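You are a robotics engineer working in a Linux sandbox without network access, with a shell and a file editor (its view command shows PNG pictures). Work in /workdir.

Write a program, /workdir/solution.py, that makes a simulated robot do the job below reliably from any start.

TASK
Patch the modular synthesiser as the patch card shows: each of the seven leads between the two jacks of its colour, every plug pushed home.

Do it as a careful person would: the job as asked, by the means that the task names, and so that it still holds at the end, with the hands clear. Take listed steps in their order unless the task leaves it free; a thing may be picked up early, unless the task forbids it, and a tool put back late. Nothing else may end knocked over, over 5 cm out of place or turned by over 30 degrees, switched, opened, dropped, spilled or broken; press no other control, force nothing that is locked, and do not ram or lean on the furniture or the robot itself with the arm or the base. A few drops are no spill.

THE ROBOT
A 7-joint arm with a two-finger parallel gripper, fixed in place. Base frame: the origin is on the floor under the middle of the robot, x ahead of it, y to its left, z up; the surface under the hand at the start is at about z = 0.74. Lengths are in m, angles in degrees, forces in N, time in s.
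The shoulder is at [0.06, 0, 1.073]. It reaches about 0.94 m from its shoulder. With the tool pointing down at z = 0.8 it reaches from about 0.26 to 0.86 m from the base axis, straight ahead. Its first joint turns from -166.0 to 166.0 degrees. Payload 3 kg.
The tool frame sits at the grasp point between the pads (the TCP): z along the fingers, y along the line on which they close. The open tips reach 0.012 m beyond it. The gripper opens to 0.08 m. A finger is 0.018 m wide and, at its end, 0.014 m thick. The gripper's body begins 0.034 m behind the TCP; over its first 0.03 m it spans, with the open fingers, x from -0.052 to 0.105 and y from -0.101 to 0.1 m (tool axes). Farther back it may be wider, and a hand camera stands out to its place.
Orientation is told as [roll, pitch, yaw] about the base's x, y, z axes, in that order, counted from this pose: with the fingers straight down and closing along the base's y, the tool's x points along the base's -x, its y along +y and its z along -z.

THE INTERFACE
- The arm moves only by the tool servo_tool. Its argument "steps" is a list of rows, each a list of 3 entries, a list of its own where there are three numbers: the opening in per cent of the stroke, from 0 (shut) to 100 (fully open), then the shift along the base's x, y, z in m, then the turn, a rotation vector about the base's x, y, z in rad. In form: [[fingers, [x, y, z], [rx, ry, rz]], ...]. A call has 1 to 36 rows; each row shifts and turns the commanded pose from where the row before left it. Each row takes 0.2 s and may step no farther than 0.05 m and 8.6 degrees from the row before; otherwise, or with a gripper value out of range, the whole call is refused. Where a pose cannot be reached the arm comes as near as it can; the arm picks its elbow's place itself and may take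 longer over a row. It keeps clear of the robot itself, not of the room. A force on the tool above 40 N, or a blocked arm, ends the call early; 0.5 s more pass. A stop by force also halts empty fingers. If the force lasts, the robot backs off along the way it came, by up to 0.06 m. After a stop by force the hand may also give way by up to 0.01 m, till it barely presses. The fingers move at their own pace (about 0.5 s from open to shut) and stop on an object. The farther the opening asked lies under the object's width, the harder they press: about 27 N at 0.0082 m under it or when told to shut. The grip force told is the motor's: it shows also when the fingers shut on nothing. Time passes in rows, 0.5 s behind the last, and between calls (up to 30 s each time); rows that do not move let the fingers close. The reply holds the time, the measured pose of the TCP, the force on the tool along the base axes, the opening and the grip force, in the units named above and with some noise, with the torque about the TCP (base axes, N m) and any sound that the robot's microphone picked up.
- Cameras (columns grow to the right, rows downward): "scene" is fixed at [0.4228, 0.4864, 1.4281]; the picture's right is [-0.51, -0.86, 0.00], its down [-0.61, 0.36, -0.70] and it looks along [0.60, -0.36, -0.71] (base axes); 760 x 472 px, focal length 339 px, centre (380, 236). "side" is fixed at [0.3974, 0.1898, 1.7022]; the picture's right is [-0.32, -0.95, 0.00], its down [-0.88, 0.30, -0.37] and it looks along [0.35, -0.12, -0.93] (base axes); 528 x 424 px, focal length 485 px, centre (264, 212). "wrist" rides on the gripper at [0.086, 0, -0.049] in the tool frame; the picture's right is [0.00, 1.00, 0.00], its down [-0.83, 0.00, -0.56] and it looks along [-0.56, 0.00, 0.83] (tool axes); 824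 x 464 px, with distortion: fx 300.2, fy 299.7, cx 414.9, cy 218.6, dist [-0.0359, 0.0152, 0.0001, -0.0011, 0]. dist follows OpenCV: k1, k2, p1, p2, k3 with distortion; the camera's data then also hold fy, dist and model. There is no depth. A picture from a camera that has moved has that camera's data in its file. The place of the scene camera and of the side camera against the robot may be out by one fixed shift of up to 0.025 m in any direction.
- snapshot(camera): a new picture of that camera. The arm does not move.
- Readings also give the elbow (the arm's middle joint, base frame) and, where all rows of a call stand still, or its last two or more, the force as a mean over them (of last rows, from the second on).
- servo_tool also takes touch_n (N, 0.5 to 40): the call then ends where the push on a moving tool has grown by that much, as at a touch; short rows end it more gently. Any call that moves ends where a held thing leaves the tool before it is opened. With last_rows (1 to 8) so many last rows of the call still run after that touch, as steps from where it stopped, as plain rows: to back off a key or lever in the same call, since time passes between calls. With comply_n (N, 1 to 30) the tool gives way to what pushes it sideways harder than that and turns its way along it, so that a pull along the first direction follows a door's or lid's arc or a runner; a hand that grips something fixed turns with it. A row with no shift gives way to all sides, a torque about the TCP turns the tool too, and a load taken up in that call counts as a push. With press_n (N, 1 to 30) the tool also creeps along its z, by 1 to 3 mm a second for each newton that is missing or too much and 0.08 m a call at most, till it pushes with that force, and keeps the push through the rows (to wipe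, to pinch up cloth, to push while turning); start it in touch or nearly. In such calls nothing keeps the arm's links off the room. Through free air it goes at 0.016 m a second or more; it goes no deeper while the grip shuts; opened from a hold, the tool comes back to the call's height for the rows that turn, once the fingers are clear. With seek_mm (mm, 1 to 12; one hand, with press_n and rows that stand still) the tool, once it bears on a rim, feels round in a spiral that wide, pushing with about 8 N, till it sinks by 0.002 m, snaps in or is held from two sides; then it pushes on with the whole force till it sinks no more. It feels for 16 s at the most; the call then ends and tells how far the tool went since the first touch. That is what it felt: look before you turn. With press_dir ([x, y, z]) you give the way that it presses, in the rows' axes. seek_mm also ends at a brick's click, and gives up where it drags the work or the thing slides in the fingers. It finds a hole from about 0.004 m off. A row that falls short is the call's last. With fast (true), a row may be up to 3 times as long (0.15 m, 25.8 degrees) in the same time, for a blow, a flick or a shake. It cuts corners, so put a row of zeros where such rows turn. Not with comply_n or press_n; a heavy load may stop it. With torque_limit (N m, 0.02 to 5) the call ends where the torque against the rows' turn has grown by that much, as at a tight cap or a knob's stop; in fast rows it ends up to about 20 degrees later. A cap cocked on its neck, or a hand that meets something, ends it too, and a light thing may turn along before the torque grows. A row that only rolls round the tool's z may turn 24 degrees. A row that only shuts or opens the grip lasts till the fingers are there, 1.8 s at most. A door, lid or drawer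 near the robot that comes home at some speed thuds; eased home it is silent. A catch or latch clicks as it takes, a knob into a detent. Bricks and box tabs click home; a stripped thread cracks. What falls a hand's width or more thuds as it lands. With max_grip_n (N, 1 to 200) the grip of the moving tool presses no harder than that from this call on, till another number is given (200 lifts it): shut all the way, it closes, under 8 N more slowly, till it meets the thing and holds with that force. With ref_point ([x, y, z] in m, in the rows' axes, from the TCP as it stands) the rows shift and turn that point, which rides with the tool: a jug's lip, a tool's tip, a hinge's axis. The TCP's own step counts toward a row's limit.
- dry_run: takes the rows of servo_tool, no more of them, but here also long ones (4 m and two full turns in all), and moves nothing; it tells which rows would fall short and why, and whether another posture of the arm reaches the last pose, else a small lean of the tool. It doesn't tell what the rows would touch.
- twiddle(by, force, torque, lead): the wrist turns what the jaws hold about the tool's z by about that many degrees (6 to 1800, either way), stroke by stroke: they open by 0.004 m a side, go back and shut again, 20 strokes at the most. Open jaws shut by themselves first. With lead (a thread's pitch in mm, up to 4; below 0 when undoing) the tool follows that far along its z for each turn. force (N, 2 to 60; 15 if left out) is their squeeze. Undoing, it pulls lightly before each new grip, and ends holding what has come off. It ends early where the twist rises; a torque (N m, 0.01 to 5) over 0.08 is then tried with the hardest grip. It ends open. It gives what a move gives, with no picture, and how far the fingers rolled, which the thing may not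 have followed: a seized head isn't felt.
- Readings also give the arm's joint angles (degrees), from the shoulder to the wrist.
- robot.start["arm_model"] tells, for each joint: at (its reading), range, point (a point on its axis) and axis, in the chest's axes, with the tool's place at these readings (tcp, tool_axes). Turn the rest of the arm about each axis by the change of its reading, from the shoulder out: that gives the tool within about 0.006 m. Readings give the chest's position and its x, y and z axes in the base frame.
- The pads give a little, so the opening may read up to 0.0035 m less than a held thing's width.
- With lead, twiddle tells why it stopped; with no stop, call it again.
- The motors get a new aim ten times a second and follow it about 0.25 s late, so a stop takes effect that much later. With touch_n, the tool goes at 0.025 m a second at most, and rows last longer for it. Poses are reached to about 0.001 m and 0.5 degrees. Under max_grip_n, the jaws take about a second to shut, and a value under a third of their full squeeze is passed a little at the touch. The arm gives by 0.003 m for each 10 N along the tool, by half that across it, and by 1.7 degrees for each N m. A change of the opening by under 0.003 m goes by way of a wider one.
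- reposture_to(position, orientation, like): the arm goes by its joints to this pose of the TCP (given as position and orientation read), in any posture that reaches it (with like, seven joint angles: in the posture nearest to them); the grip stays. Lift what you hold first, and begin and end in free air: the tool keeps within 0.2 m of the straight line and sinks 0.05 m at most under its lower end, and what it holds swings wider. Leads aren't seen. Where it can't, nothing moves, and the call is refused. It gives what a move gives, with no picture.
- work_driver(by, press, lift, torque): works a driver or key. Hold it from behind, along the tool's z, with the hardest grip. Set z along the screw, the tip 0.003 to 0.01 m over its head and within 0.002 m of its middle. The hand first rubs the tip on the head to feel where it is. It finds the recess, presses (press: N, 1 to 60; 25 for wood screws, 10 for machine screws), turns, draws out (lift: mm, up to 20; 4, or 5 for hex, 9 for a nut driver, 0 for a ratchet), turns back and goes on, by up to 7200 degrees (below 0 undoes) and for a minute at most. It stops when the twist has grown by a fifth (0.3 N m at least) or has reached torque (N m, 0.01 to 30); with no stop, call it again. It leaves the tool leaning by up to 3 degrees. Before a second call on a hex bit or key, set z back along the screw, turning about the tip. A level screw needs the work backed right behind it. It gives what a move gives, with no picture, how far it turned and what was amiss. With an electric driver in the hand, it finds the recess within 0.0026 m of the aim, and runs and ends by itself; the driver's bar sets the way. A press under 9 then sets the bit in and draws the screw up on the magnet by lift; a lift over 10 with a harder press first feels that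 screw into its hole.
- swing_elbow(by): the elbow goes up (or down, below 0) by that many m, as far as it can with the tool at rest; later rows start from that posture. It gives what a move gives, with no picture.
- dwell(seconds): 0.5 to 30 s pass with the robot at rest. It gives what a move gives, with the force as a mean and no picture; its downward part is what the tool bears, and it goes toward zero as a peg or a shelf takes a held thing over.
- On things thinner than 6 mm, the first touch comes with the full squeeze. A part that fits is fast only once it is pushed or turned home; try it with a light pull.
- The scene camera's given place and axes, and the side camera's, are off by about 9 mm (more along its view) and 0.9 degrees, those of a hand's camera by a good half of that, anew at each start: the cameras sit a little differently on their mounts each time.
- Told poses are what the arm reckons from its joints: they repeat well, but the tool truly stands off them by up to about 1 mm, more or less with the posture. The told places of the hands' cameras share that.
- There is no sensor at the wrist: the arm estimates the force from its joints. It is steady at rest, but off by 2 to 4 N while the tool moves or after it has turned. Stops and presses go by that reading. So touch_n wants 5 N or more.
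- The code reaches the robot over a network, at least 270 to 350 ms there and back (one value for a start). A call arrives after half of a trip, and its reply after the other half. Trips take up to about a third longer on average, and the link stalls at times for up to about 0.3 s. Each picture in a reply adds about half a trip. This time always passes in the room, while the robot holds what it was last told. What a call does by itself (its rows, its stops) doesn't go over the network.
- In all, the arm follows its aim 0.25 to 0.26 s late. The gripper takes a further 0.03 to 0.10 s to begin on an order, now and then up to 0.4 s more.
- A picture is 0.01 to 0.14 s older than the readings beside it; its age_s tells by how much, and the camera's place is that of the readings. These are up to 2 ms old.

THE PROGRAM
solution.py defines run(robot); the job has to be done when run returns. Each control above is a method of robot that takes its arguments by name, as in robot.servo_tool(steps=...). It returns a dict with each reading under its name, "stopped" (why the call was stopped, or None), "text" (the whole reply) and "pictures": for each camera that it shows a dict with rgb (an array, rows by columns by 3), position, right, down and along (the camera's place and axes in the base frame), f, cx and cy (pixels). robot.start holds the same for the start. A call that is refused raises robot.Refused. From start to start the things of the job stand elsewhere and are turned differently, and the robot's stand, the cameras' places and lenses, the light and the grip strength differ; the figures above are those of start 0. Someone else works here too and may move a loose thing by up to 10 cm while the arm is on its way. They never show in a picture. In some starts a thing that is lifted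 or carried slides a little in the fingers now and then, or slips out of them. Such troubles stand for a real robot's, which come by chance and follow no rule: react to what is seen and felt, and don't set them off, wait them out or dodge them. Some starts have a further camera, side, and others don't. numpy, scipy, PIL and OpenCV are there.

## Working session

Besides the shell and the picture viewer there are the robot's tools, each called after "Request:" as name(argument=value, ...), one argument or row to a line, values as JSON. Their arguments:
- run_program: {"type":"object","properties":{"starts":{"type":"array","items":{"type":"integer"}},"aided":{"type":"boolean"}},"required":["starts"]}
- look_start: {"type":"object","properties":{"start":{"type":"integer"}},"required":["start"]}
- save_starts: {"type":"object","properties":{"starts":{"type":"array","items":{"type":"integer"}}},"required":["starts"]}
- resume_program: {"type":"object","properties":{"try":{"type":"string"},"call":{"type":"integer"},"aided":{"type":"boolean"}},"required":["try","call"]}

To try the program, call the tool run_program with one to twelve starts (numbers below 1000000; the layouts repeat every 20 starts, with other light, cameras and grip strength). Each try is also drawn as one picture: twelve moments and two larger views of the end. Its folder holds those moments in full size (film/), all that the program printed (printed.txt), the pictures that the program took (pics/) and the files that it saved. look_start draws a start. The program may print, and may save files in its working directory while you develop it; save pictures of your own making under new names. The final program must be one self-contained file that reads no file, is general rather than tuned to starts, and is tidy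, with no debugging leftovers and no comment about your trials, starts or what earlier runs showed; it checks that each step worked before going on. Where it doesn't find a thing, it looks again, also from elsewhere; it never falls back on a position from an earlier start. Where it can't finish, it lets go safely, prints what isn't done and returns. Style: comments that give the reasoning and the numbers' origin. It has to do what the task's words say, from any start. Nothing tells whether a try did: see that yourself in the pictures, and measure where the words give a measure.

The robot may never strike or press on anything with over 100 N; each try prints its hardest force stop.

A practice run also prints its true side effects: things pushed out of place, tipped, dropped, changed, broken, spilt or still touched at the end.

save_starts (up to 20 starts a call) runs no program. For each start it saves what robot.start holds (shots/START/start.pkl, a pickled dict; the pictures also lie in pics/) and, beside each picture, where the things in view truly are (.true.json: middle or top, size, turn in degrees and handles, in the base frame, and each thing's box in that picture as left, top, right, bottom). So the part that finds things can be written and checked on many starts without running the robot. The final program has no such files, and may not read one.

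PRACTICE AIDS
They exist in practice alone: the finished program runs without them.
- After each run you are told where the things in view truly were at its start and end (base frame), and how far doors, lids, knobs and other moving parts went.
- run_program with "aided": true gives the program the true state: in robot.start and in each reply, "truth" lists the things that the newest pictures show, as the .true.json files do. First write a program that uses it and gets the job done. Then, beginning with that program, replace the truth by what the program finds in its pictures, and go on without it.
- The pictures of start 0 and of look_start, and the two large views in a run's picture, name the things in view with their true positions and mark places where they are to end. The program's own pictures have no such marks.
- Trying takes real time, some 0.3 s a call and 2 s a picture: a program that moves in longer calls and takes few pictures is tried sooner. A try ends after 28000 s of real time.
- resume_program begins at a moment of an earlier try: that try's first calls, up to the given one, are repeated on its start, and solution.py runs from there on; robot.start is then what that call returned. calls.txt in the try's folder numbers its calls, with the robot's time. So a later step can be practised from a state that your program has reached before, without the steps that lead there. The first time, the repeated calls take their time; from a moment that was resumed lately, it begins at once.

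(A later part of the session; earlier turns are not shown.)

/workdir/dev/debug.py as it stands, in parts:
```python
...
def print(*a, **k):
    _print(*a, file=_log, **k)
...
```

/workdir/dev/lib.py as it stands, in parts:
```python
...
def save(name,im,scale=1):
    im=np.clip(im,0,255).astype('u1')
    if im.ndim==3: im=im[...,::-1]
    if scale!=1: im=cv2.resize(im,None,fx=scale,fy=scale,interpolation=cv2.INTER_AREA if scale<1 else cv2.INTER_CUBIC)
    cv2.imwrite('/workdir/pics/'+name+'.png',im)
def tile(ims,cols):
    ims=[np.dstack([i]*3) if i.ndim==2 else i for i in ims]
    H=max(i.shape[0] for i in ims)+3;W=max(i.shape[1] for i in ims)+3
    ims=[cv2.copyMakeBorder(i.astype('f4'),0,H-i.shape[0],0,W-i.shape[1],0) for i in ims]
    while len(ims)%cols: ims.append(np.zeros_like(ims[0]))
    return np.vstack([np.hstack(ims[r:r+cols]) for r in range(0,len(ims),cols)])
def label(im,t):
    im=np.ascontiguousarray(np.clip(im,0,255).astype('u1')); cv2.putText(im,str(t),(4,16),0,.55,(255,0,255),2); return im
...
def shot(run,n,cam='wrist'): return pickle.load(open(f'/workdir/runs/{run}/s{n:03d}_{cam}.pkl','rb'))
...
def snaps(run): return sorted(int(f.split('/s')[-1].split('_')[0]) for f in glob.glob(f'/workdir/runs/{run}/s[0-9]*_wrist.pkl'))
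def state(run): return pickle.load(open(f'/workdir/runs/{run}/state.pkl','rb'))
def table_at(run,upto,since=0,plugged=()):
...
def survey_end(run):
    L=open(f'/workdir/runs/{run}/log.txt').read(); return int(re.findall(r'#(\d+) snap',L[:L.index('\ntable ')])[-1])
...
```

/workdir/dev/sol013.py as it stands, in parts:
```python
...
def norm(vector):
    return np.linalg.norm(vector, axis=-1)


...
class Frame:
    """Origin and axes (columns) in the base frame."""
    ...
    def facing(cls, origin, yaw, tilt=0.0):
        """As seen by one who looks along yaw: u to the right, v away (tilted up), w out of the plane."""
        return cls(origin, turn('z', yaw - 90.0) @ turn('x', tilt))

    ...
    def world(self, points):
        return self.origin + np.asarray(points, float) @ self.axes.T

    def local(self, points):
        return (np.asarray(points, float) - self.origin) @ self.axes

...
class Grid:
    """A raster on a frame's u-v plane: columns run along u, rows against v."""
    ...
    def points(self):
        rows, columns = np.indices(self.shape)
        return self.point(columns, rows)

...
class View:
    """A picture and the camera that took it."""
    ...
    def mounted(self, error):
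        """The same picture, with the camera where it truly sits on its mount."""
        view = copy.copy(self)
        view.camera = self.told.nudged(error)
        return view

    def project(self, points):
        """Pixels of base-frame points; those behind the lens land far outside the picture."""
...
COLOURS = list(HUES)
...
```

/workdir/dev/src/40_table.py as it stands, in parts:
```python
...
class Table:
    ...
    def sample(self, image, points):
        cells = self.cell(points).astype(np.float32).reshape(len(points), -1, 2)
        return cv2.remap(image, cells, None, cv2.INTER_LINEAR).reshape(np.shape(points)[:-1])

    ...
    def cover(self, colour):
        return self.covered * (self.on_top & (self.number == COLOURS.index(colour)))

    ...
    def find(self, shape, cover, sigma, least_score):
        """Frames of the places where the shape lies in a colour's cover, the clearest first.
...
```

```bash
cd /workdir; cat dev/src/50_arm.py dev/src/60_grips.py dev/src/65_held.py
```

```text
# ---------------------------------------------------------------- the arm

SHOULDER = np.array([0.06, 0.0, 1.073])
WRIST_CAMERA = np.array([0.086, 0.0, -0.049])   # in the tool frame
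STROKE = 80 * MM


class Pose:
    """A place of the TCP with the tool's yaw, lean and roll (see attitude)."""

    def __init__(self, position, yaw, lean, roll=0.0):
        self.position, self.lean, self.roll = np.array(position, float), lean, roll
        # The last joint lets the tool turn from -119 to 209 degrees off the arm's own
        # direction.  Counting the yaw within that span makes every turn go the open way round.
        middle = bearing(self.position - SHOULDER) + 45.0
        self.yaw = middle + wrap(yaw - middle)
        self.angles = np.array([self.yaw, lean, roll])
        self.frame = Frame(self.position, attitude(*self.angles))

    @classmethod
    def placing(cls, tool_point, target, *angles):
        """The pose that brings a point of the tool frame to the target."""
        return cls(target - attitude(*angles) @ tool_point, *angles)

    def shifted(self, shift):
        return Pose(self.position + shift, *self.angles)

    def at_height(self, z):
        return Pose(raised(self.position, z), *self.angles)

    def backed(self, distance):
        return self.shifted(-distance * self.frame.axes[:, 2])

    def towards(self, goal, step, swing):
        """Evenly spaced poses up to and including the goal."""
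        shift, turned = goal.position - self.position, goal.angles - self.angles
        count = int(max(norm(shift) / step, norm(turned) / swing)) + 1
        return [Pose(self.position + share * shift, *(self.angles + share * turned))
                for share in np.arange(1, count + 1) / count]


class Mishap(Exception):
    """A step did not work; the job can go on from a fresh look."""


class Arm:
    """Moves in absolute poses, always reckoned from the last reading, so that errors don't add up."""

    def __init__(self, robot):
        self.robot = robot
        self.reading = robot.start
        self.opening = min(robot.start['width'], STROKE)
        self.mount = np.zeros(6)
        self.snapped = self.popped = False      # a plug was heard to go home, or to come out

    @property
    def tool(self):
        turned = Rotation.from_euler('xyz', self.reading['orientation'], degrees=True).as_matrix()
        return Frame(self.reading['position'], turned @ FINGERS_DOWN)

    @property
    def pose(self):
        yaw, roll, lean = Rotation.from_matrix(self.tool.axes @ FINGERS_DOWN).as_euler('ZXY', degrees=True)
        return Pose(self.tool.origin, yaw, lean, roll)

    @property
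    def width(self):
        return self.reading['width']

    @property
    def load(self):
        """The upward force on the tool; its zero drifts as the arm turns, so only changes count."""
        return self.reading['contact_force'][2]

    def _row(self, shift=(0, 0, 0), rotation=(0, 0, 0)):
        return [100 * self.opening / STROKE, [float(x) for x in shift], [float(x) for x in rotation]]

    def _rows(self, goals, step, swing):
        rows, pose, frame = [], self.pose, self.tool
        for goal in goals:
            for pose in pose.towards(goal, step, swing):
                rotation = Rotation.from_matrix(pose.frame.axes @ frame.axes.T).as_rotvec()
                rows.append(self._row(pose.position - frame.origin, rotation))
                frame = pose.frame
        return rows

    def _note(self, reading):
        self.reading = reading
        for line in reading['text'].splitlines():
            if line.startswith('heard'):
                self.snapped |= 'snap' in line
                self.popped |= 'pop' in line

    def _run(self, rows, **options):
        """Runs the rows and tells why they stopped early, if they did."""
        for first in range(0, len(rows), 36):
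            self._note(self.robot.servo_tool(steps=rows[first:first + 36], **options))
            if self.reading['stopped']:
                return self.reading['stopped']
        return None

    def move(self, *goals, step=0.045):
        """Through free air: any stop, or ending away from the last goal, is a mishap."""
        stop = self._run(self._rows(goals, step, 7.5))
        if stop:
            raise Mishap(stop)
        if norm(self.tool.origin - goals[-1].position) > 15 * MM:
            raise Mishap('the arm fell short')

    def feel(self, force, *goals, step=2 * MM):
        """Slowly through the goals; tells whether the push grew by the force before the end."""
        return bool(self._run(self._rows(goals, step, 4.0), touch_n=force))

    def press(self, force, goal):
        """Presses down with a steady force for a moment, while going across to above or below the goal."""
        shift = (goal.position - self.tool.origin) * (1, 1, 0)
        self._run([self._row(shift / 3)] * 3 + [self._row()] * 5, press_n=force, press_dir=[0, 0, -1])

    def ease(self, unloaded):
        """Takes the push off: under load the arm's aim lies deeper than the tool, by 0.4 mm a newton."""
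        if self.load > unloaded + 4:
            self._run([self._row((self.load - unloaded) * 0.4 * MM * UP)])

    def reaches(self, *goals):
        return 'fall short' not in self.robot.dry_run(steps=self._rows(goals, 0.1, 25.0)[:36])['text']

    def reposture(self, pose, joints):
        angles = Rotation.from_matrix(pose.frame.axes @ FINGERS_DOWN).as_euler('xyz', degrees=True)
        try:
            self._note(self.robot.reposture_to(position=pose.position.tolist(), orientation=angles.tolist(),
                                               like=[float(angle) for angle in joints]))
        except self.robot.Refused:
            return False
        return True

    def raise_elbow(self):
        self._note(self.robot.swing_elbow(by=0.3))

    def settle(self, pose):
        """Goes to a pose in free air, and if it can, ends with the elbow up and the wrist unfolded."""
        azimuth = bearing(pose.position - SHOULDER)
        for _ in range(2):                      # the way by the joints may be open only from the pose itself
            joints = self.reading['joint angles']
            if (abs(joints[2]) > 30 or abs(joints[4]) > 60) and self.reposture(
                    pose, [azimuth, -10, 0, 135, 0, 70, azimuth - pose.yaw]):
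                return
            if norm(self.tool.origin - pose.position) > 5 * MM:
                self.move(pose)

    def fingers(self, opening):
        self.opening = opening
        self._run([self._row()] * 3)

    def look(self):
        return View(self.robot.snapshot(camera='wrist')['pictures']['wrist']).mounted(self.mount)


# ---------------------------------------------------------------- choosing a grip
# A plug lies level and has to go in upright.  The hand takes it leaning 45 degrees over the
# cable and plugs it leaning 45 degrees the other way: more either way, and the hand's body or
# its camera would meet the table.  A plug that can't be taken so is first pinched from above
# and laid on the free table in front of the synthesiser.

PLUG_LEAN = 45.0
PLUG_AXIS = attitude(0, PLUG_LEAN).T @ -heading(0)      # towards the pin, in the tool frame
PLUG_BELOW = attitude(0, PLUG_LEAN).T @ -UP
GRIP_BEHIND_FRONT = 21 * MM                     # the pads then bear on the barrel's rear half
FINGER_WIDTH, FINGER_THICKNESS = 18 * MM, 14 * MM
PLAY = 8 * MM                                   # between the open pads and what they come down on
APPROACH_OPENING = 2 * BARREL_RADIUS + PLAY
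HOVER = 60 * MM                                 # back along the fingers: the camera then looks past them


def hand_outline():
    """Points on the hand in the tool frame, from the robot's description and from side views."""
    fingers = [(x, side * y, z) for x in (-9, 9) for side in (-1, 1) for y, z in ((23, 12), (30, -25))]
    body = [(side * x, y, z) for side in (-1, 1) for x, z in ((20, -34), (32, -60), (32, -90))
            for y in range(-100, 101, 20)]
    camera = [(x, y, z) for x, z in ((-52, -44), (60, -34), (105, -34), (105, -70)) for y in (-40, 0, 40)]
    wrist = [radius * heading(angle) + z * UP for angle in range(0, 360, 30)
             for radius, z in ((50, -110), (50, -130), (52, -150), (60, -175), (65, -200), (65, -270))]
    return np.array(fingers + body + camera + wrist) * MM


HAND = hand_outline()


def touch_height(lean, roll=0.0):
    """The TCP's height when the fingertips are on the table; measured by touch at several leans."""
    lowered = (APPROACH_OPENING / 2 + FINGER_THICKNESS) * abs(np.sin(np.radians(roll)))
    return np.interp(abs(lean), [0, 15, 25], [0.7522, 0.7543, 0.755]) + lowered


def wrist_span(pose):
    """From the shoulder to the wrist, which lies 0.21 m behind the TCP and 0.088 m off the tool's axis."""
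    along = pose.frame.axes[:, 2]
    way = pose.position - 0.2104 * along - SHOULDER
    ahead = way @ along
    return np.hypot(ahead, norm(way - ahead * along) - 0.088)


def within_reach(pose):
    """The pose, drawn in till the elbow is well bent."""
    while wrist_span(pose) > 0.66:
        pose = pose.shifted(-0.01 * heading(bearing(pose.position - SHOULDER)))
    return pose


def strain(pose):
    """0 well within the arm's reach, rising to 1 and beyond at its limits.

    The arm spans up to 0.715 m; under 0.3 m the forearm comes into line with the tool, and the wrist flips.
    """
    span = wrist_span(pose)
    turned = pose.yaw - bearing(pose.position - SHOULDER)
    return max(0.0, (span - 0.68) / 0.03, (0.32 - span) / 0.06, (0.33 - norm(pose.position[:2])) / 0.04,
               (abs(turned - 45) - 145) / 12)


def clearance(pose, panel, card, plugged):
    """The hand's distance from the card and from the synthesiser with its knobs and plugs."""
    points = pose.frame.world(HAND)
    boxes = [((0, 0), CASE, 0.0), ((0, 24 * MM), (165 * MM, 12 * MM), 22 * MM)]     # middle, half size, top
    boxes += [(jack_point(jack)[:2], (15 * MM, 10 * MM), 45 * MM) for jack in plugged]
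    local = panel.local(points)
    gaps = [np.maximum((np.abs(local[:, :2] - middle) - half).max(1), local[:, 2] - top) for middle, half, top in boxes]
    u, _, w = card.local(points).T
    return np.min(gaps + [np.max([np.abs(u) - CARD_SIZE[0] / 2, w, points[:, 2] - 1.0], axis=0)])


class Grip:
    """A way to take a piece of a lead: a plug ready for a jack, or a pinch that only serves to move it."""

    def __init__(self, piece, shape, pose, opening, cost, ready=False):
        self.piece, self.shape, self.pose, self.opening, self.cost = piece, shape, pose, opening, cost
        self.ready = ready
        self.hover = pose.backed(HOVER)
        self.reversed = abs(wrap(pose.yaw - piece.yaw)) > 90      # the camera is on the cable's side

    @staticmethod
    def opening_for(shape, askew):
        """A lead turns into line with the pads as they shut, so these may come down askew."""
        slant = np.radians(abs(askew))
        return shape.thickness / np.cos(slant) + FINGER_WIDTH * np.tan(slant) + PLAY

    @classmethod
    def on_plug(cls, plug, lean=PLUG_LEAN, askew=0):
        """With less lean the hand needs less room, but the plug has to be pivoted in the jack."""
        place = plug.world([0, GRIP_BEHIND_FRONT - BARREL_LENGTH / 2, 0])
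        pose = Pose(raised(place, touch_height(lean)), plug.yaw + askew, lean)
        return cls(plug, PLUG, pose, cls.opening_for(PLUG, askew), (PLUG_LEAN - lean) / 15 + abs(askew) / 30, True)

    @classmethod
    def pinches(cls, piece, shape, cost):
        """A lean or a roll gains reach; rolled by more than 10 degrees, the higher pad would miss the barrel."""
        for askew, roll in [(0, 0), (-20, 0), (20, 0), (-35, 0), (35, 0)] + [(0, -10), (0, 10)] * (shape is PLUG):
            for yaw in piece.yaw + askew + np.array([0, 180]):
                for lean in (0, -15, 15, 30):
                    # The fingertips' middle, or their lower corner when leaning, comes down on the lead.
                    tips = np.array([-7 * MM * np.sign(lean), 0, 10 * MM])
                    pose = Pose.placing(tips, piece.origin, yaw, lean, roll).at_height(touch_height(lean, roll))
                    yield cls(piece, shape, pose, cls.opening_for(shape, askew),
                              cost + abs(askew) / 30 + abs(lean) / 50 + abs(roll) / 20)

    def is_like(self, other, distance):
        return (self.ready == other.ready and norm(self.pose.position - other.pose.position) < distance
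                and norm(self.pose.angles - other.pose.angles) < 9 + 6 * self.ready)


def hindrance(grip, table, colour, plugged):
    """What the arm's reach, the room and other leads add to a grip's cost; infinite if they forbid it."""
    stretch = strain(grip.pose)
    if stretch > 1:
        return np.inf
    room = min(clearance(pose, table.panel, table.card, plugged) for pose in (grip.pose, grip.hover))
    overhang = table.overhang(grip.hover.frame.world(HAND)).max()       # a shelf may stand right beside the table
    if room < 4 * MM or overhang > (0.0 if grip.ready else 0.02):
        return np.inf
    cables, plugs = table.clutter(colour, grip.piece, grip.pose, grip.opening / 2 + FINGER_THICKNESS)
    # Fingers that land on a cable still reach a barrel's widest part, and the barrel keeps the pads
    # from that cable.  Landing on a plug, they reach nothing.
    clutter = plugs / 12 + cables / (60 if grip.shape is PLUG and not grip.ready else 20)
    if grip.ready and clutter > 1.5:
        return np.inf
    turned = abs(grip.pose.yaw - table.panel.yaw)
    return 2 * stretch + turned / 200 + clutter + max(0, 1 - room / 0.02) + 60 * max(0, overhang + 0.01)


def possible_grips(table, colour, plugged):
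    """The grips on a lead that the map and the room allow."""
    def allowed(grips):
        for grip in grips:
            grip.cost += hindrance(grip, table, colour, plugged)
            if grip.cost < np.inf:
                yield grip

    cover = table.cover(colour)
    plugs = table.find(PLUG, cover, 3.5, 0.75)
    grips = list(allowed(Grip.on_plug(plug, lean, askew)
                         for plug in plugs for lean in (PLUG_LEAN, 30) for askew in (0, -20, 20)))
    for plug in plugs:
        grips += allowed(Grip.pinches(plug, PLUG, 3.5))
    return grips


def cable_grips(table, colour, plugged):
    cover = table.cover(colour)
    plugs = table.find(PLUG, cover, 3.5, 0.75)
    grips = []
    for cable in table.find(CABLE, cover, 1.2, 0.8):
        # Held near one end, the lead hangs with its plugs far apart.
        from_end = min([norm(cable.origin - plug.origin) for plug in plugs] + [0.15])
        for grip in Grip.pinches(cable, CABLE, 5.5 + 15 * from_end):
            grip.cost += hindrance(grip, table, colour, plugged)
            if grip.cost < np.inf:
                grips.append(grip)
    return grips


# ---------------------------------------------------------------- the plug in the fingers

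def plug_outline():
    """Points on a plug's edges, in mm: behind the barrel's front, across, and towards the camera
    (twice: with the barrel's face turned from the camera, and to it).  Then comes each point's
    weight, and 1 where the edge runs across the plug."""
    sides = ([(behind, 4.9, 1.0) for behind in range(1, 6)] + [(behind, 1.7, 0.5) for behind in range(-12, 0, 2)]
             + [(behind, np.interp(behind, [26, 36], [3.8, 2.7]), 0.5) for behind in range(28, 36)])
    points = [(behind, across, 0, 0, weight, 0) for behind, across, weight in sides]
    for near, across, _ in (4.7 * heading(angle) for angle in (25, 38, 52, 65)):        # the barrel's rim
        points += [(0, across, near, -near, 1.2, 1), (0, across, near, near, 0.5, 1)]
    points += [(0, 0.3, 4.7, 1.7, 2.5, 1), (0, 0.9, 4.7, 1.5, 2.5, 1),                  # the pin's root
               (-13.95, 0.3, 0, 0, 2.5, 1), (-13.65, 0.9, 0, 0, 2.5, 1),                # its tip
               (26, 4.1, 2, 2, 1, 1), (26, 4.5, 2, 2, 1, 1),                            # the barrel's shoulder
               (36.3, 2.2, 1, 1, 2, 1), (36.3, 2.5, 1, 1, 2, 1)]                        # the sleeve's end
    return np.array([np.multiply(point, [1, side, 1, 1, 1, 1]) for point in points for side in (-1, 1)])


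OUTLINE = plug_outline()


class Held:
    """A plug between the pads: the middle of its barrel's front, along PLUG_AXIS and PLUG_BELOW
    from the TCP, and the angle by which it is tilted from the one towards the other."""

    def __init__(self, edge, below, tilt):
        self.edge, self.below, self.tilt = edge, below, tilt
        self.front = edge * PLUG_AXIS + below * PLUG_BELOW
        self.axis = np.cos(np.radians(tilt)) * PLUG_AXIS + np.sin(np.radians(tilt)) * PLUG_BELOW
        self.tip = self.front + PIN_LENGTH * self.axis
        # Pushed from the side, it pivots about the middle of the line along which the pads touch it.
        barrel = self.front - np.linspace(0, BARREL_LENGTH, 53)[:, None] * self.axis
        off_pad = np.maximum(np.abs(barrel[:, 0]) - FINGER_WIDTH / 2, barrel[:, 2] - 12 * MM).clip(0)
        self.pivot = barrel[off_pad == off_pad.min()].mean(0)

    def straightened(self, tilt):
        """The same plug after it has pivoted to this tilt."""
        front = self.pivot + norm(self.front - self.pivot) * Held(0, 0, tilt).axis
        return Held(front @ PLUG_AXIS, front @ PLUG_BELOW, tilt)


def find_barrel_end(view, tool, colour, grey, below):
    """How far along PLUG_AXIS the lead's colour gives way to the bare pin, or None."""
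    pitch, half = 0.25 * MM, 12
    along = np.arange(6 * MM, 42 * MM, pitch)
    strip = [[step * PLUG_AXIS + below * PLUG_BELOW + (0, side * MM, 0) for side in (-1, -0.5, 0, 0.5, 1)]
             for step in along]
    hues = hue(view.sample(tool.world(strip)).mean(1)) - grey
    way = np.array(HUES[colour])
    drop = np.convolve(hues @ way / (way @ way), np.repeat([-1 / half, 1 / half], half), 'valid')
    end = drop.argmax() + half
    # A cable that crosses the view may fake that change, but not with grey metal after it.
    return along[end] if drop.max() > 0.4 and norm(hues[end + 6:end + 24].mean(0)) < 0.45 else None


def fit_held(view, tool, edge, guess, behind, slope, depth_spread, tilt_spread, least_tilt=-90.0):
    """Fits the plug's outline to the picture's edges.

    The camera looks square onto the plug, so depth and tilt show only in its proportions.  What is
    known helps: a point this far behind the barrel's front is near where the guess has it, or has
    moved from there along this slope.
    """
    image = blur(np.sqrt(view.rgb), 0.6)
    edges = [np.sqrt(norm(cv2.Sobel(image, -1, *way)) / 8 + 0.02) for way in ((1, 0), (0, 1))]
    back, across, near, far, weight, kind = OUTLINE.T

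    def front_depth(edge, deeper, tilt):
        return deeper + (guess.below + (edge * MM - guess.edge) * np.tan(np.radians(slope))
                         + behind * (np.sin(np.radians(tilt)) - np.sin(np.radians(guess.tilt)))) / MM

    def scored(values):
        edge, deeper, tilt, side = values.T[..., None]
        cos, sin = np.cos(np.radians(tilt)), np.sin(np.radians(tilt))
        below = front_depth(edge, deeper, tilt)
        facing = (WRIST_CAMERA @ PLUG_AXIS / MM - edge) * cos + (WRIST_CAMERA @ PLUG_BELOW / MM - below) * sin > 0
        rise = np.where(facing, far, near)
        points = np.stack([edge - back * cos + rise * sin, below - back * sin - rise * cos, side + across], -1)
        points = tool.world(points @ np.array([PLUG_AXIS, PLUG_BELOW, (0, 1, 0)]) * MM)
        fit = sum(view.sample(points[:, kind == way], edges[way]) @ weight[kind == way] for way in (0, 1))
        doubt = ((deeper * MM / depth_spread) ** 2 + ((tilt - guess.tilt) / tilt_spread) ** 2
                 + (np.maximum(least_tilt - tilt, 0) / 2) ** 2)
        return fit / weight.sum() - 0.015 * doubt[:, 0]

    best = np.array([edge / MM, 0.0, guess.tilt, 0.0])
    for spans, counts in (((2, 0, 0, 1.5), (9, 1, 1, 13)), ((2, 0, 21, 0), (11, 1, 22, 1)),
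                          ((0.4, 0.8, 4, 0.3), (5, 5, 9, 3)), ((0.15, 0.4, 1.5, 0.1), (3, 5, 7, 3))):
        steps = np.meshgrid(*[np.linspace(-span, span, count) for span, count in zip(spans, counts)])
        trials = best + np.reshape(steps, (4, -1)).T
        best = trials[scored(trials).argmax()]
    return Held(best[0] * MM, front_depth(*best[:3]) * MM, best[2])
```

```bash
cd /workdir; cat dev/lib.py dev/debug.py dev/mp.py dev/build.sh dev/exp_ride.py; sed -n 1,60p dev/src/20_panel.py
```

```text
import glob,pickle,json,sys,time
for _f in sorted(glob.glob('/workdir/dev/src/*.py')): exec(compile(open(_f).read(),_f,'exec'))
def start(k): return pickle.load(open(f'/workdir/shots/{k}/start.pkl','rb'))
def save(name,im,scale=1):
    im=np.clip(im,0,255).astype('u1')
    if im.ndim==3: im=im[...,::-1]
    if scale!=1: im=cv2.resize(im,None,fx=scale,fy=scale,interpolation=cv2.INTER_AREA if scale<1 else cv2.INTER_CUBIC)
    cv2.imwrite('/workdir/pics/'+name+'.png',im)
def tile(ims,cols):
    ims=[np.dstack([i]*3) if i.ndim==2 else i for i in ims]
    H=max(i.shape[0] for i in ims)+3;W=max(i.shape[1] for i in ims)+3
    ims=[cv2.copyMakeBorder(i.astype('f4'),0,H-i.shape[0],0,W-i.shape[1],0) for i in ims]
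    while len(ims)%cols: ims.append(np.zeros_like(ims[0]))
    return np.vstack([np.hstack(ims[r:r+cols]) for r in range(0,len(ims),cols)])
def label(im,t):
    im=np.ascontiguousarray(np.clip(im,0,255).astype('u1')); cv2.putText(im,str(t),(4,16),0,.55,(255,0,255),2); return im
np.set_printoptions(precision=4,suppress=True,linewidth=200)
def shots(run):
    return [pickle.load(open(f,'rb')) for f in sorted(glob.glob(f'/workdir/runs/{run}/s[0-9]*_wrist.pkl'),key=lambda f:int(f.split('/s')[-1].split('_')[0]))]
def shot(run,n,cam='wrist'): return pickle.load(open(f'/workdir/runs/{run}/s{n:03d}_{cam}.pkl','rb'))
def toolof(r): return Frame(r['position'],Rotation.from_euler('xyz', r['orientation'], degrees=True).as_matrix()@FINGERS_DOWN)
def sheet(run,ns,cols=3,scale=0.75,crop=None,name='a'):
    ims=[]
    for n in ns:
        f=glob.glob(f'/workdir/runs/{run}/s{n:03d}_*.pkl')[0]; im=pickle.load(open(f,'rb'))['pic']['rgb']
        if crop: im=im[crop[0]:crop[1],crop[2]:crop[3]]
        ims.append(label(cv2.resize(im,None,fx=scale,fy=scale,interpolation=cv2.INTER_AREA if scale<1 else cv2.INTER_CUBIC),n))
    save(name,tile(ims,cols))
def snaps(run): return sorted(int(f.split('/s')[-1].split('_')[0]) for f in glob.glob(f'/workdir/runs/{run}/s[0-9]*_wrist.pkl'))
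def state(run): return pickle.load(open(f'/workdir/runs/{run}/state.pkl','rb'))
def table_at(run,upto,since=0,plugged=()):
    st=state(run); T=Table(Frame(*st['panel']),Frame(*st['card']),st['grey']); ns=snaps(run)
    L=open(f'/workdir/runs/{run}/log.txt').read()
    first=int(re.findall(r'#(\d+) snap',L[:L.index('\ntable ')])[-5])
    skip={int(n) for n in re.findall(r'#(\d+) snap[^\n]*\nheld',L)}
    T._real=T._sort; T._sort=lambda:None
    for n in ns:
        if max(first,since)<=n<=upto and n not in skip:
            s=shot(run,n); T.renew(View(s['pic']).mounted(st['mount']),toolof(s['r']),plugged)
    T._sort=T._real; T._sort()
    T.top=Frame(*st['top'][:2]); T.half_size=st['top'][2]; T.on_top=T.overhang(T.points)<-.02
    return T
import re
PAL=np.array([(255,0,0),(255,140,0),(240,230,0),(0,190,0),(0,60,255),(150,0,220),(255,130,200)],'f4')
def paint(T): return (PAL[T.number]*(T.covered*T.on_top)[...,None]+(40*T.seen+30*T.on_top)[...,None]*(1-T.covered*T.on_top)[...,None])
def survey_end(run):
    L=open(f'/workdir/runs/{run}/log.txt').read(); return int(re.findall(r'#(\d+) snap',L[:L.index('\ntable ')])[-1])
def scene_crop(run,n,size=130,scale=2.3,cam='scene',down=0.12):
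    s=shot(run,n,cam); v=View(s['pic']); c=v.project(np.array(s['r']['position'])-down*UP); im=cv2.copyMakeBorder(s['pic']['rgb'],400,400,400,400,0)
    x,y=np.clip(c,-200,900).astype(int)+400; im=im[y-size//2:y+size//2,x-size//2:x+size//2]
    return label(cv2.resize(im,None,fx=scale,fy=scale,interpolation=cv2.INTER_CUBIC),run[-2:].strip('t')+':%d'%n)


# ---- development wrapper
import pickle as _pickle, time as _time, traceback as _tb
np.set_printoptions(precision=4, suppress=True, linewidth=200)
_KNOWN = ('t','position','orientation','contact_force','ft_torque','width','gripper_force','joint angles','elbow','chest position','chest axes','stops so far','mean force','truth')
_log = open('log.txt', 'w', buffering=1)
_print = print
def print(*a, **k):
    _print(*a, file=_log, **k)
class _Logged:
    def __init__(s, robot):
        s._r = robot; s.start = robot.start; s.Refused = robot.Refused; s.n = 0; s.calls = 0; s.last = robot.start; s.t0 = _time.time(); s.truth = None
    def __getattr__(s, name):
        f = getattr(s._r, name)
        def call(**k):
            t = _time.time()
            try: r = f(**k)
            except s.Refused as e:
                print('   REFUSED', name, str(e)[:300]); raise
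            s.calls += 1
            if name == 'snapshot':
                cam = k['camera']; s.truth = r.get('truth')
                _pickle.dump(dict(pic=r['pictures'][cam], r={a: b for a, b in s.last.items() if a != 'pictures'}, truth=s.truth), open('s%03d_%s.pkl' % (s.calls, cam), 'wb'))
                print('   #%d snap %s' % (s.calls, cam), _true(s.truth))
            elif 'position' in r and name != 'dry_run':
                s.last = r
                extra = [l[:150] for l in r['text'].split('\n') if l.split(':')[0] not in _KNOWN and not l.startswith('joints allow')]
                print('   #%d %s[%s] t=%.1f w=%.0f p=%s o=%s f=%s g=%.4f q=%s e=%s %s %s' % (s.calls, name[:5], len(k.get('steps', [])), r['t'], _time.time() - s.t0, r['position'], r['orientation'], r.get('mean force', r['contact_force']), r['width'], [round(q) for q in r['joint angles']], [round(q, 2) for q in r['elbow']], {a: b for a, b in k.items() if a != 'steps'} or '', extra or ''))
            else:
                print('   #%d %s %s' % (s.calls, name, r['text'][:300].replace('\n', ' | ')))
            return r
        return call
_NOW = {}
def _true(truth):
    if not truth or 'colour' not in _NOW: return ''
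    P = _NOW['job'].panel
    return ' '.join('%s t%d' % ((P.local(t['centre']) * 1000).round().astype(int).tolist(), t['tilt']) for t in truth if _NOW['colour'] in t['name'] and 'plug' in t['name'])
_patch_lead = Job.patch_lead
def _pl(self, colour):
    _NOW.update(job=self, colour=colour)
    _pickle.dump(dict(panel=(self.panel.origin, self.panel.axes), card=(self.table.card.origin, self.table.card.axes), mount=self.arm.mount, grey=self.grey, top=(self.table.top.origin, self.table.top.axes, self.table.half_size)), open('state.pkl', 'wb'))
    return _patch_lead(self, colour)
Job.patch_lead = _pl
_inner = run
def run(robot):
    global _ROBOT
    _ROBOT = _Logged(robot)
    try:
        _inner(_ROBOT)
    except Exception:
        print(_tb.format_exc()); _print(_tb.format_exc()[-600:])
    _print(''.join(l for l in open('log.txt') if l.startswith(('MISHAP','seated')))[:500], end='')
    _print('END wall %.0f calls %d' % (_time.time() - _ROBOT.t0, _ROBOT.calls))
exec(open('/workdir/dev/lib.py').read())
# mp.py cols scale crop(r0,r1,c0,c1|-) run:n,n ... ; upright mosaics
cols,scale=int(sys.argv[1]),float(sys.argv[2]); crop=[int(x) for x in sys.argv[3].split(',')] if sys.argv[3]!='-' else [0,464,0,824]
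ims=[]
for a in sys.argv[4:]:
    run,ns=a.split(':')
    for n in ns.split(','):
        im=(shots(run)[-1] if n=='last' else shot(run,int(n)))['pic']['rgb'][crop[0]:crop[1],crop[2]:crop[3]][::-1,::-1]
        ims.append(label(cv2.resize(im,None,fx=scale,fy=scale,interpolation=cv2.INTER_AREA if scale<1 else cv2.INTER_CUBIC),run[-2:].strip('t')+':'+n))
save('a',tile(ims,cols))
#!/bin/bash
# build.sh [extra files]: sources + extras + the logging wrapper
cd /workdir; cat dev/src/*.py "$@" dev/debug.py > solution.py; python3 -m py_compile solution.py && rm -rf __pycache__
LEADS, ATTEMPTS = 7, 8
def run(robot):
    job = Job(robot); arm = job.arm
    job.survey()
    T = job.table
    def crossing(a, b):
        return ((cv2.dilate((T.cover(a) > .6).astype('u1'), np.ones((7, 7))) > 0) & (T.cover(b) > .6)).sum() > 5 and (T.cover(b) > .6).sum() > 500
    order = job.missing()
    todo = [a for i, a in enumerate(order) if any(crossing(a, b) for b in order[i + 1:])]
    print('R todo', todo)
    hang = job.hang
    def mids(t): return {x['name'].split()[0]: np.round(job.panel.local(x['centre']) * 1000).astype(int).tolist() for x in t if 'lead' in x['name']}
    def hang2(over):
        pose = arm.pose
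        inward = np.clip(norm(pose.position[:2]), 0.42, 0.62) / norm(pose.position[:2])
        for p in (Pose(raised(pose.position * (2 + inward) / 3, TABLE_Z + 0.15), *pose.angles), Pose(raised(pose.position * (1 + 2 * inward) / 3, TABLE_Z + 0.33), pose.yaw, (pose.lean + 10) / 2), Pose(raised(pose.position * inward, HANG_Z), pose.yaw, 10.0)):
            arm.move(p); r = robot.snapshot(camera='scene')
        arm.settle(over.at_height(HANG_Z))
        r = robot.snapshot(camera='scene')
        print('R hang', {k: v for k, v in mids(r['truth']).items() if v[2] > -35 and k not in job.seated.values()})
    job.hang = hang2
    for colour in todo:
        for _ in range(3):
            print('=====', colour)
            try: job.patch_lead(colour); break
            except Mishap as m: print('MISHAP', m); job.recover(colour)
    job.go_home(); arm.look()


# ---------------------------------------------------------------- the synthesiser
# Sizes were measured on rectified close-ups.  The panel's frame has its origin in
# the middle of the face, u from SEQ to AMP, and v from the jacks to the knobs.

MODULE = 56 * MM
MODULE_TINTS = [(215, 215, 208), (228, 220, 170), (215, 215, 208), (185, 210, 212), (228, 220, 170), (215, 215, 208)]
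MODULE_US = (np.arange(6) - 2.5) * MODULE
CASE = np.array([181, 69]) * MM                 # half its length and depth, cheeks included
ROW_V = {'back': -9 * MM, 'front': -43 * MM}
JACKS = ([('back', column) for column in (0, 1, 2, 4, 5, 6, 7, 8, 10, 11)]
         + [('front', column) for column in (0, 1, 2, 3, 4, 5, 6, 7, 9, 11)])
SCREWS = [(u + side * 20.17 * MM, end * 60.65 * MM, 0.0) for u in MODULE_US for side in (-1, 1) for end in (-1, 1)]


def jack_point(jack):
    row, column = jack
    return np.array([(column - 5.5) * MODULE / 2, ROW_V[row], 0.0])


class Sketch:
    """A drawing of something flat on a grid, with soft edges."""

    def __init__(self, grid, colour):
        self.points, self.pitch = grid.points()[..., :2], grid.pitch
        self.image = np.full(grid.shape + (3,), colour, np.float32)

    def _paint(self, outside, colour):
        cover = np.clip(0.5 - outside / self.pitch, 0, 1)[..., None]
        self.image += (cover * (np.array(colour) - self.image)).astype(np.float32)

    def box(self, middle, half, colour):
        self._paint((np.abs(self.points - middle[:2]) - half).max(-1), colour)

    def disc(self, middle, radius, colour):
        self._paint(norm(self.points - middle[:2]) - radius, colour)


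def sketch_panel(grid):
    sketch = Sketch(grid, (190, 160, 110))
    sketch.box((0, 0), CASE - 1 * MM, (95, 60, 35))
    sketch.box((0, 0), (3 * MODULE, 66.3 * MM), (55, 55, 50))
    for number, (u, tint) in enumerate(zip(MODULE_US, MODULE_TINTS)):
        sketch.box((u, 0), (27.7 * MM, 64.25 * MM), tint)
        sketch.box((u, -41 * MM), (25.6 * MM, 15.3 * MM), 70)
        sketch.box((u, 52 * MM), (13 * MM, 4 * MM), 0.7 * np.array(tint))      # the module's name
        for side, radius in ([(0, 10.5)] if number in (2, 3) else [(-14, 6), (14, 6)]):
            sketch.disc((u + side * MM, 24 * MM), radius * MM, 45)              # its knobs
    for screw in SCREWS:
        sketch.disc(screw, 2.6 * MM, 95)
    for jack in JACKS:
        u, v, _ = jack_point(jack)
        sketch.box((u, v + 10 * MM), (9 * MM, 3 * MM), 150)                     # its label
        sketch.disc((u, v), 4.1 * MM, 140)
        sketch.disc((u, v), 2.1 * MM, 35)
    return sketch.image


def spot_panel(view):
```

```bash
cd /workdir; ls runs | tail -22; cat > dev/t21.py <<'E'
exec(open('/workdir/dev/lib.py').read())
ims=[]
for run,a,b in [('021_start3','green','orange'),('021_start6','green','orange'),('021_start13','green','orange'),('020_start1','green','orange'),('020_start8','green','orange'),('021_start11','blue','pink'),('021_start15','red','blue'),('021_start18','red','blue')]:
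    st=state(run); T=table_at(run,survey_end(run))
    best=None
    for x in COLOURS:
      for y in COLOURS:
        if x<y:
            m=(cv2.dilate((T.cover(x)>.6).astype('u1'),np.ones((7,7)))>0)&(T.cover(y)>.6)
            if (T.cover(x)>.6).sum()>500 and (T.cover(y)>.6).sum()>500 and m.sum()>5 and (best is None or m.sum()>best[0]): best=(m.sum(),x,y,T.points[m].mean(0))
    if best is None: continue
    c=best[3]; L=open(f'/workdir/runs/{run}/log.txt').read()
    # last snapshot before either lead is taken
    i=min([L.index('===== '+k) for k in best[1:3] if '===== '+k in L]+[len(L)]); j=L.find('held',i); 
    ns=[int(n) for n in re.findall(r'#(\d+) snap wrist',L[:j if j>0 else len(L)])][:-1]
    cand=[]
    for n in ns:
        s=shot(run,n); v=View(s['pic']).mounted(st['mount']); p=v.project(c)
        if 60<p[0]<760 and 30<p[1]<330: cand.append((norm(v.camera.origin-c),n,v))
    d,n,v=min(cand,key=lambda t:t[0])
    g=Grid((-.06,.06),(-.06,.06),.0004); F=Frame.facing(c,T.panel.yaw)
    ims.append(label(v.sample(F.world(g.points())),f'{run[-7:]} {n} d{d:.2f}'))
save('a',tile(ims,4))
E
python3 dev/t21.py
```

```text
017_start10
017_start19
018_start10
018_start19
019_start10
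019_start19
020_start0
020_start1
020_start19
020_start2
020_start3
020_start4
020_start5
020_start6
020_start8
020_start9
021_start11
021_start13
021_start15
021_start18
021_start3
021_start6
```

```bash
cd /workdir; cat dev/ev.sh; dev/ev.sh 020_start3 | cut -c1-150 | sed -n '/green/,$p' | grep -v -E '^(held|poke|push)' | head -70
```

```text
#!/bin/bash
# ev.sh run [from-pattern] : events, with truth of the snapshot before 'grip' lines
awk '/snap wrist/{t=$0; sub(/ snap wrist/,"",t); sub(/^ +/,"",t); gsub(/, /," ",t)} /^(=====|grip|lay|lane|draw|taut|poke|push|MISHAP|seated|Trace|  File|[A-Za-z]*Error|check|look)/{ s=$0; gsub(/\. /," ",s); gsub(/\.\]/,"]",s); gsub(/ +/," ",s); if ($1=="grip"||$1=="MISHAP"||$1=="poke") {if (t!=last) s=s " | " t; last=t}; print s}' /workdir/runs/$1/log.txt | sed -n "/${2:-=====}/,\$p"
===== green 6
grip green ready [258 43 -45] [-108 45 0] 0.5 | #398 [256 44 -45] t90 [269 84 -45] t90
lane [ -97 -261 -46] -7
===== green 7
grip green ready [-169 -269 -46] [ 7 45 0] 0.0 | #424 [-70 -42 11] t0 [-170 -270 -46] t90
===== orange 8
grip orange cable [426 3 -45] [-44 0 0] 8.0 | #447 
look orange
MISHAP orange the lead is not in sight, or not within reach | #462 
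===== orange 8
look orange
MISHAP orange the lead is not in sight, or not within reach | #476 
===== orange 8
look orange
MISHAP orange the lead is not in sight, or not within reach | #490 
===== orange 8
look orange
MISHAP orange the lead is not in sight, or not within reach | #504 
===== orange 8
look orange
MISHAP orange the lead is not in sight, or not within reach | #518 
===== orange 8
look orange
MISHAP orange the lead is not in sight, or not within reach | #532 
===== orange 8
look orange
MISHAP orange the lead is not in sight, or not within reach | #546 
===== orange 8
look orange
MISHAP orange the lead is not in sight, or not within reach | #560 
===== orange 8
look orange
MISHAP orange the lead is not in sight, or not within reach | #574 
===== orange 8
look orange
MISHAP orange the lead is not in sight, or not within reach | #588 
===== purple 8
grip purple ready [ 144 -199 -46] [-87 45 0] 0.4 | #594 
lane [ -13 -261 -46] -7
===== purple 9
grip purple ready [ -7 -196 -46] [15 30 0] 1.1 | #655 
===== pink 10
grip pink ready [-191 -140 -45] [89 30 0] 2.3 | #682 [-190 -141 -45] t90 [-177 -101 -45] t90
lane [ 71 -261 -46] -7
===== pink 11
grip pink ready [ 62 -194 -46] [22 30 0] 1.4 | #709 [98 -42 11] t1 [62 -196 -45] t85
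check
seated 12
```

View /workdir/pics/a.png

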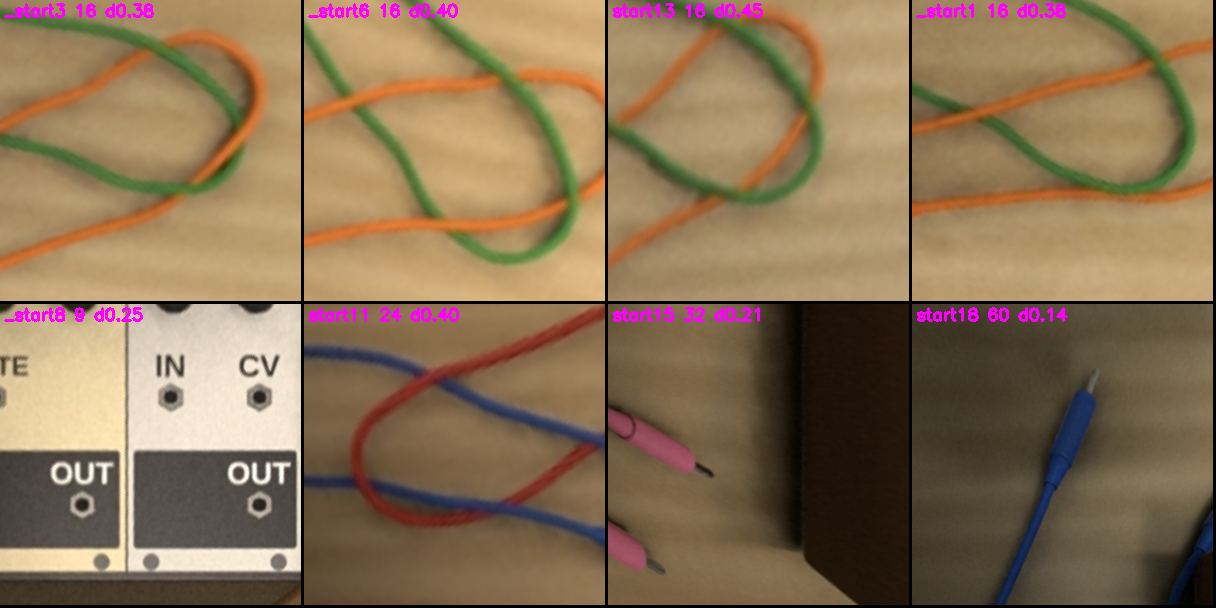

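```bash
cd /workdir; ls runs/020_start3 | grep -v pkl; ls runs/020_start3/film; grep -h -i -E "orange" runs/020_start3/*.txt | grep -v -E "MISHAP|look|=====" | cut -c1-250 | head
```

```text
calls.txt
film
film.png
log.txt
pics
printed.txt
solution.py
00_0s.png
01_52s.png
02_86s.png
03_140s.png
04_201s.png
05_313s.png
06_432s.png
07_632s.png
08_739s.png
09_912s.png
10_1067s.png
11_1257s.png
card 0.55345994 {'red': [('back', 4), ('front', 0)], 'orange': [('back', 8), ('front', 1)], 'yellow': [('back', 5), ('front', 2)], 'green': [('back', 7), ('front', 3)], 'blue': [('back', 6), ('front', 4)], 'purple': [('back', 10), ('front', 6)], 'pin
grip orange cable [426.   3. -45.] [-44.   0.   0.] 8.0
```

```bash
cd /workdir; python3 - <<'E'
exec(open('/workdir/dev/lib.py').read())
run='020_start3'; st=state(run); P=Frame(*st['panel'])
for n in snaps(run):
    if 390<n<720:
        s=shot(run,n)
        o=[(t['name'],(P.local(t['centre'])*1000).round().astype(int).tolist()) for t in s['truth'] or [] if 'orange' in t['name']]
        if o: print(n,o)
ims=[cv2.imread(f'runs/{run}/film/{f}')[...,::-1] for f in ('08_739s.png','11_1257s.png')]
print(ims[0].shape)
save('a',tile(ims,2))
E
```

```text
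396 [('orange modular lead', [373, 5, -46])]
398 [('orange modular lead', [373, 5, -46])]
401 [('orange modular lead', [373, 5, -46])]
406 [('orange modular lead', [372, 5, -43])]
412 [('orange modular lead', [-132, -116, -32])]
424 [('orange modular lead', [-132, -116, -39])]
427 [('orange modular lead', [-132, -116, -39])]
432 [('orange modular lead', [-132, -116, -39])]
436 [('orange modular lead', [-10, -65, 48])]
447 [('orange modular lead', [-15, -62, 17])]
450 [('orange modular lead', [-15, -62, 17])]
454 [('orange modular lead', [-15, -62, 17])]
456 [('orange modular lead', [-15, -62, 17])]
458 [('orange modular lead', [-15, -62, 17])]
460 [('orange modular lead', [-15, -62, 17])]
462 [('orange modular lead', [-15, -62, 17])]
466 [('orange modular lead', [-15, -62, 17])]
468 [('orange modular lead', [-15, -62, 17])]
470 [('orange modular lead', [-15, -62, 17])]
472 [('orange modular lead', [-15, -62, 17])]
474 [('orange modular lead', [-15, -62, 17])]
476 [('orange modular lead', [-15, -62, 17])]
480 [('orange modular lead', [-15, -62, 17])]
482 [('orange modular lead', [-15, -62, 17])]
484 [('orange modular lead', [-15, -62, 17])]
486 [('orange modular lead', [-15, -62, 17])]
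488 [('orange modular lead', [-15, -62, 17])]
490 [('orange modular lead', [-15, -62, 17])]
494 [('orange modular lead', [-15, -62, 17])]
496 [('orange modular lead', [-15, -62, 17])]
498 [('orange modular lead', [-15, -62, 17])]
500 [('orange modular lead', [-15, -62, 17])]
502 [('orange modular lead', [-15, -62, 17])]
504 [('orange modular lead', [-15, -62, 17])]
508 [('orange modular lead', [-15, -62, 17])]
510 [('orange modular lead', [-15, -62, 17])]
512 [('orange modular lead', [-15, -62, 17])]
514 [('orange modular lead', [-15, -62, 17])]
516 [('orange modular lead', [-15, -62, 17])]
518 [('orange modular lead', [-15, -62, 17])]
522 [('orange modular lead', [-15, -62, 17])]
524 [('orange modular lead', [-15, -62, 17])]
526 [('orange modular lead', [-15, -62, 17])]
528 [('orange modular lead', [-15, -62, 17])]
530 [('orange modular lead', [-15, -62, 17])]
532 [('orange modular lead', [-15, -62, 17])]
536 [('orange modular lead', [-15, -62, 17])]
538 [('orange modular lead', [-15, -62, 17])]
540 [('orange modular lead', [-15, -62, 17])]
542 [('orange modular lead', [-15, -62, 17])]
544 [('orange modular lead', [-15, -62, 17])]
546 [('orange modular lead', [-15, -62, 17])]
550 [('orange modular lead', [-15, -62, 17])]
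552 [('orange modular lead', [-15, -62, 17])]
554 [('orange modular lead', [-15, -62, 17])]
556 [('orange modular lead', [-15, -62, 17])]
558 [('orange modular lead', [-15, -62, 17])]
560 [('orange modular lead', [-15, -62, 17])]
564 [('orange modular lead', [-15, -62, 17])]
566 [('orange modular lead', [-15, -62, 17])]
568 [('orange modular lead', [-15, -62, 17])]
570 [('orange modular lead', [-15, -62, 17])]
572 [('orange modular lead', [-15, -62, 17])]
574 [('orange modular lead', [-15, -62, 17])]
578 [('orange modular lead', [-15, -62, 17])]
580 [('orange modular lead', [-15, -62, 17])]
582 [('orange modular lead', [-15, -62, 17])]
584 [('orange modular lead', [-15, -62, 17])]
586 [('orange modular lead', [-15, -62, 17])]
588 [('orange modular lead', [-15, -62, 17])]
592 [('orange modular lead', [-15, -62, 17])]
594 [('orange modular lead', [-15, -62, 17])]
597 [('orange modular lead', [-15, -62, 17])]
602 [('orange modular lead', [-15, -62, 17])]
608 [('orange modular lead', [-16, -62, 16])]
618 [('orange modular lead', [-23, -68, -2])]
620 [('orange modular lead', [-23, -68, 4])]
630 [('orange modular lead', [-23, -69, -3])]
632 [('orange modular lead', [-24, -68, 3])]
637 [('orange modular lead', [-24, -68, 3])]
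642 [('orange modular lead', [-24, -68, 3])]
655 [('orange modular lead', [-22, -75, 7])]
658 [('orange modular lead', [-22, -75, 7])]
663 [('orange modular lead', [-22, -74, 6])]
667 [('orange modular lead', [-22, -74, 5])]
680 [('orange modular lead', [-22, -74, 5])]
682 [('orange modular lead', [-22, -74, 5])]
685 [('orange modular lead', [-22, -74, 5])]
690 [('orange modular lead', [-22, -74, 5])]
696 [('orange modular lead', [-23, -73, 3])]
709 [('orange modular lead', [-24, -72, 3])]
712 [('orange modular lead', [-24, -72, 3])]
717 [('orange modular lead', [-24, -72, 3])]
(400, 640, 3)
```

```bash
cd /workdir; python3 dev/mp.py 2 0.75 - 020_start3:424,447,723,725 2>&1 | tail -1 || true; ls runs/020_start3/*.pkl | tail -5
```

```text
FileNotFoundError: [Errno 2] No such file or directory: '/workdir/runs/020_start3/s723_wrist.pkl'
runs/020_start3/s721_wrist.pkl
runs/020_start3/s733_wrist.pkl
runs/020_start3/s735_wrist.pkl
runs/020_start3/s737_wrist.pkl
runs/020_start3/state.pkl
```

```bash
cd /workdir; python3 dev/mp.py 2 0.75 - 020_start3:424,447,733,735
```

```text
(no output)
```

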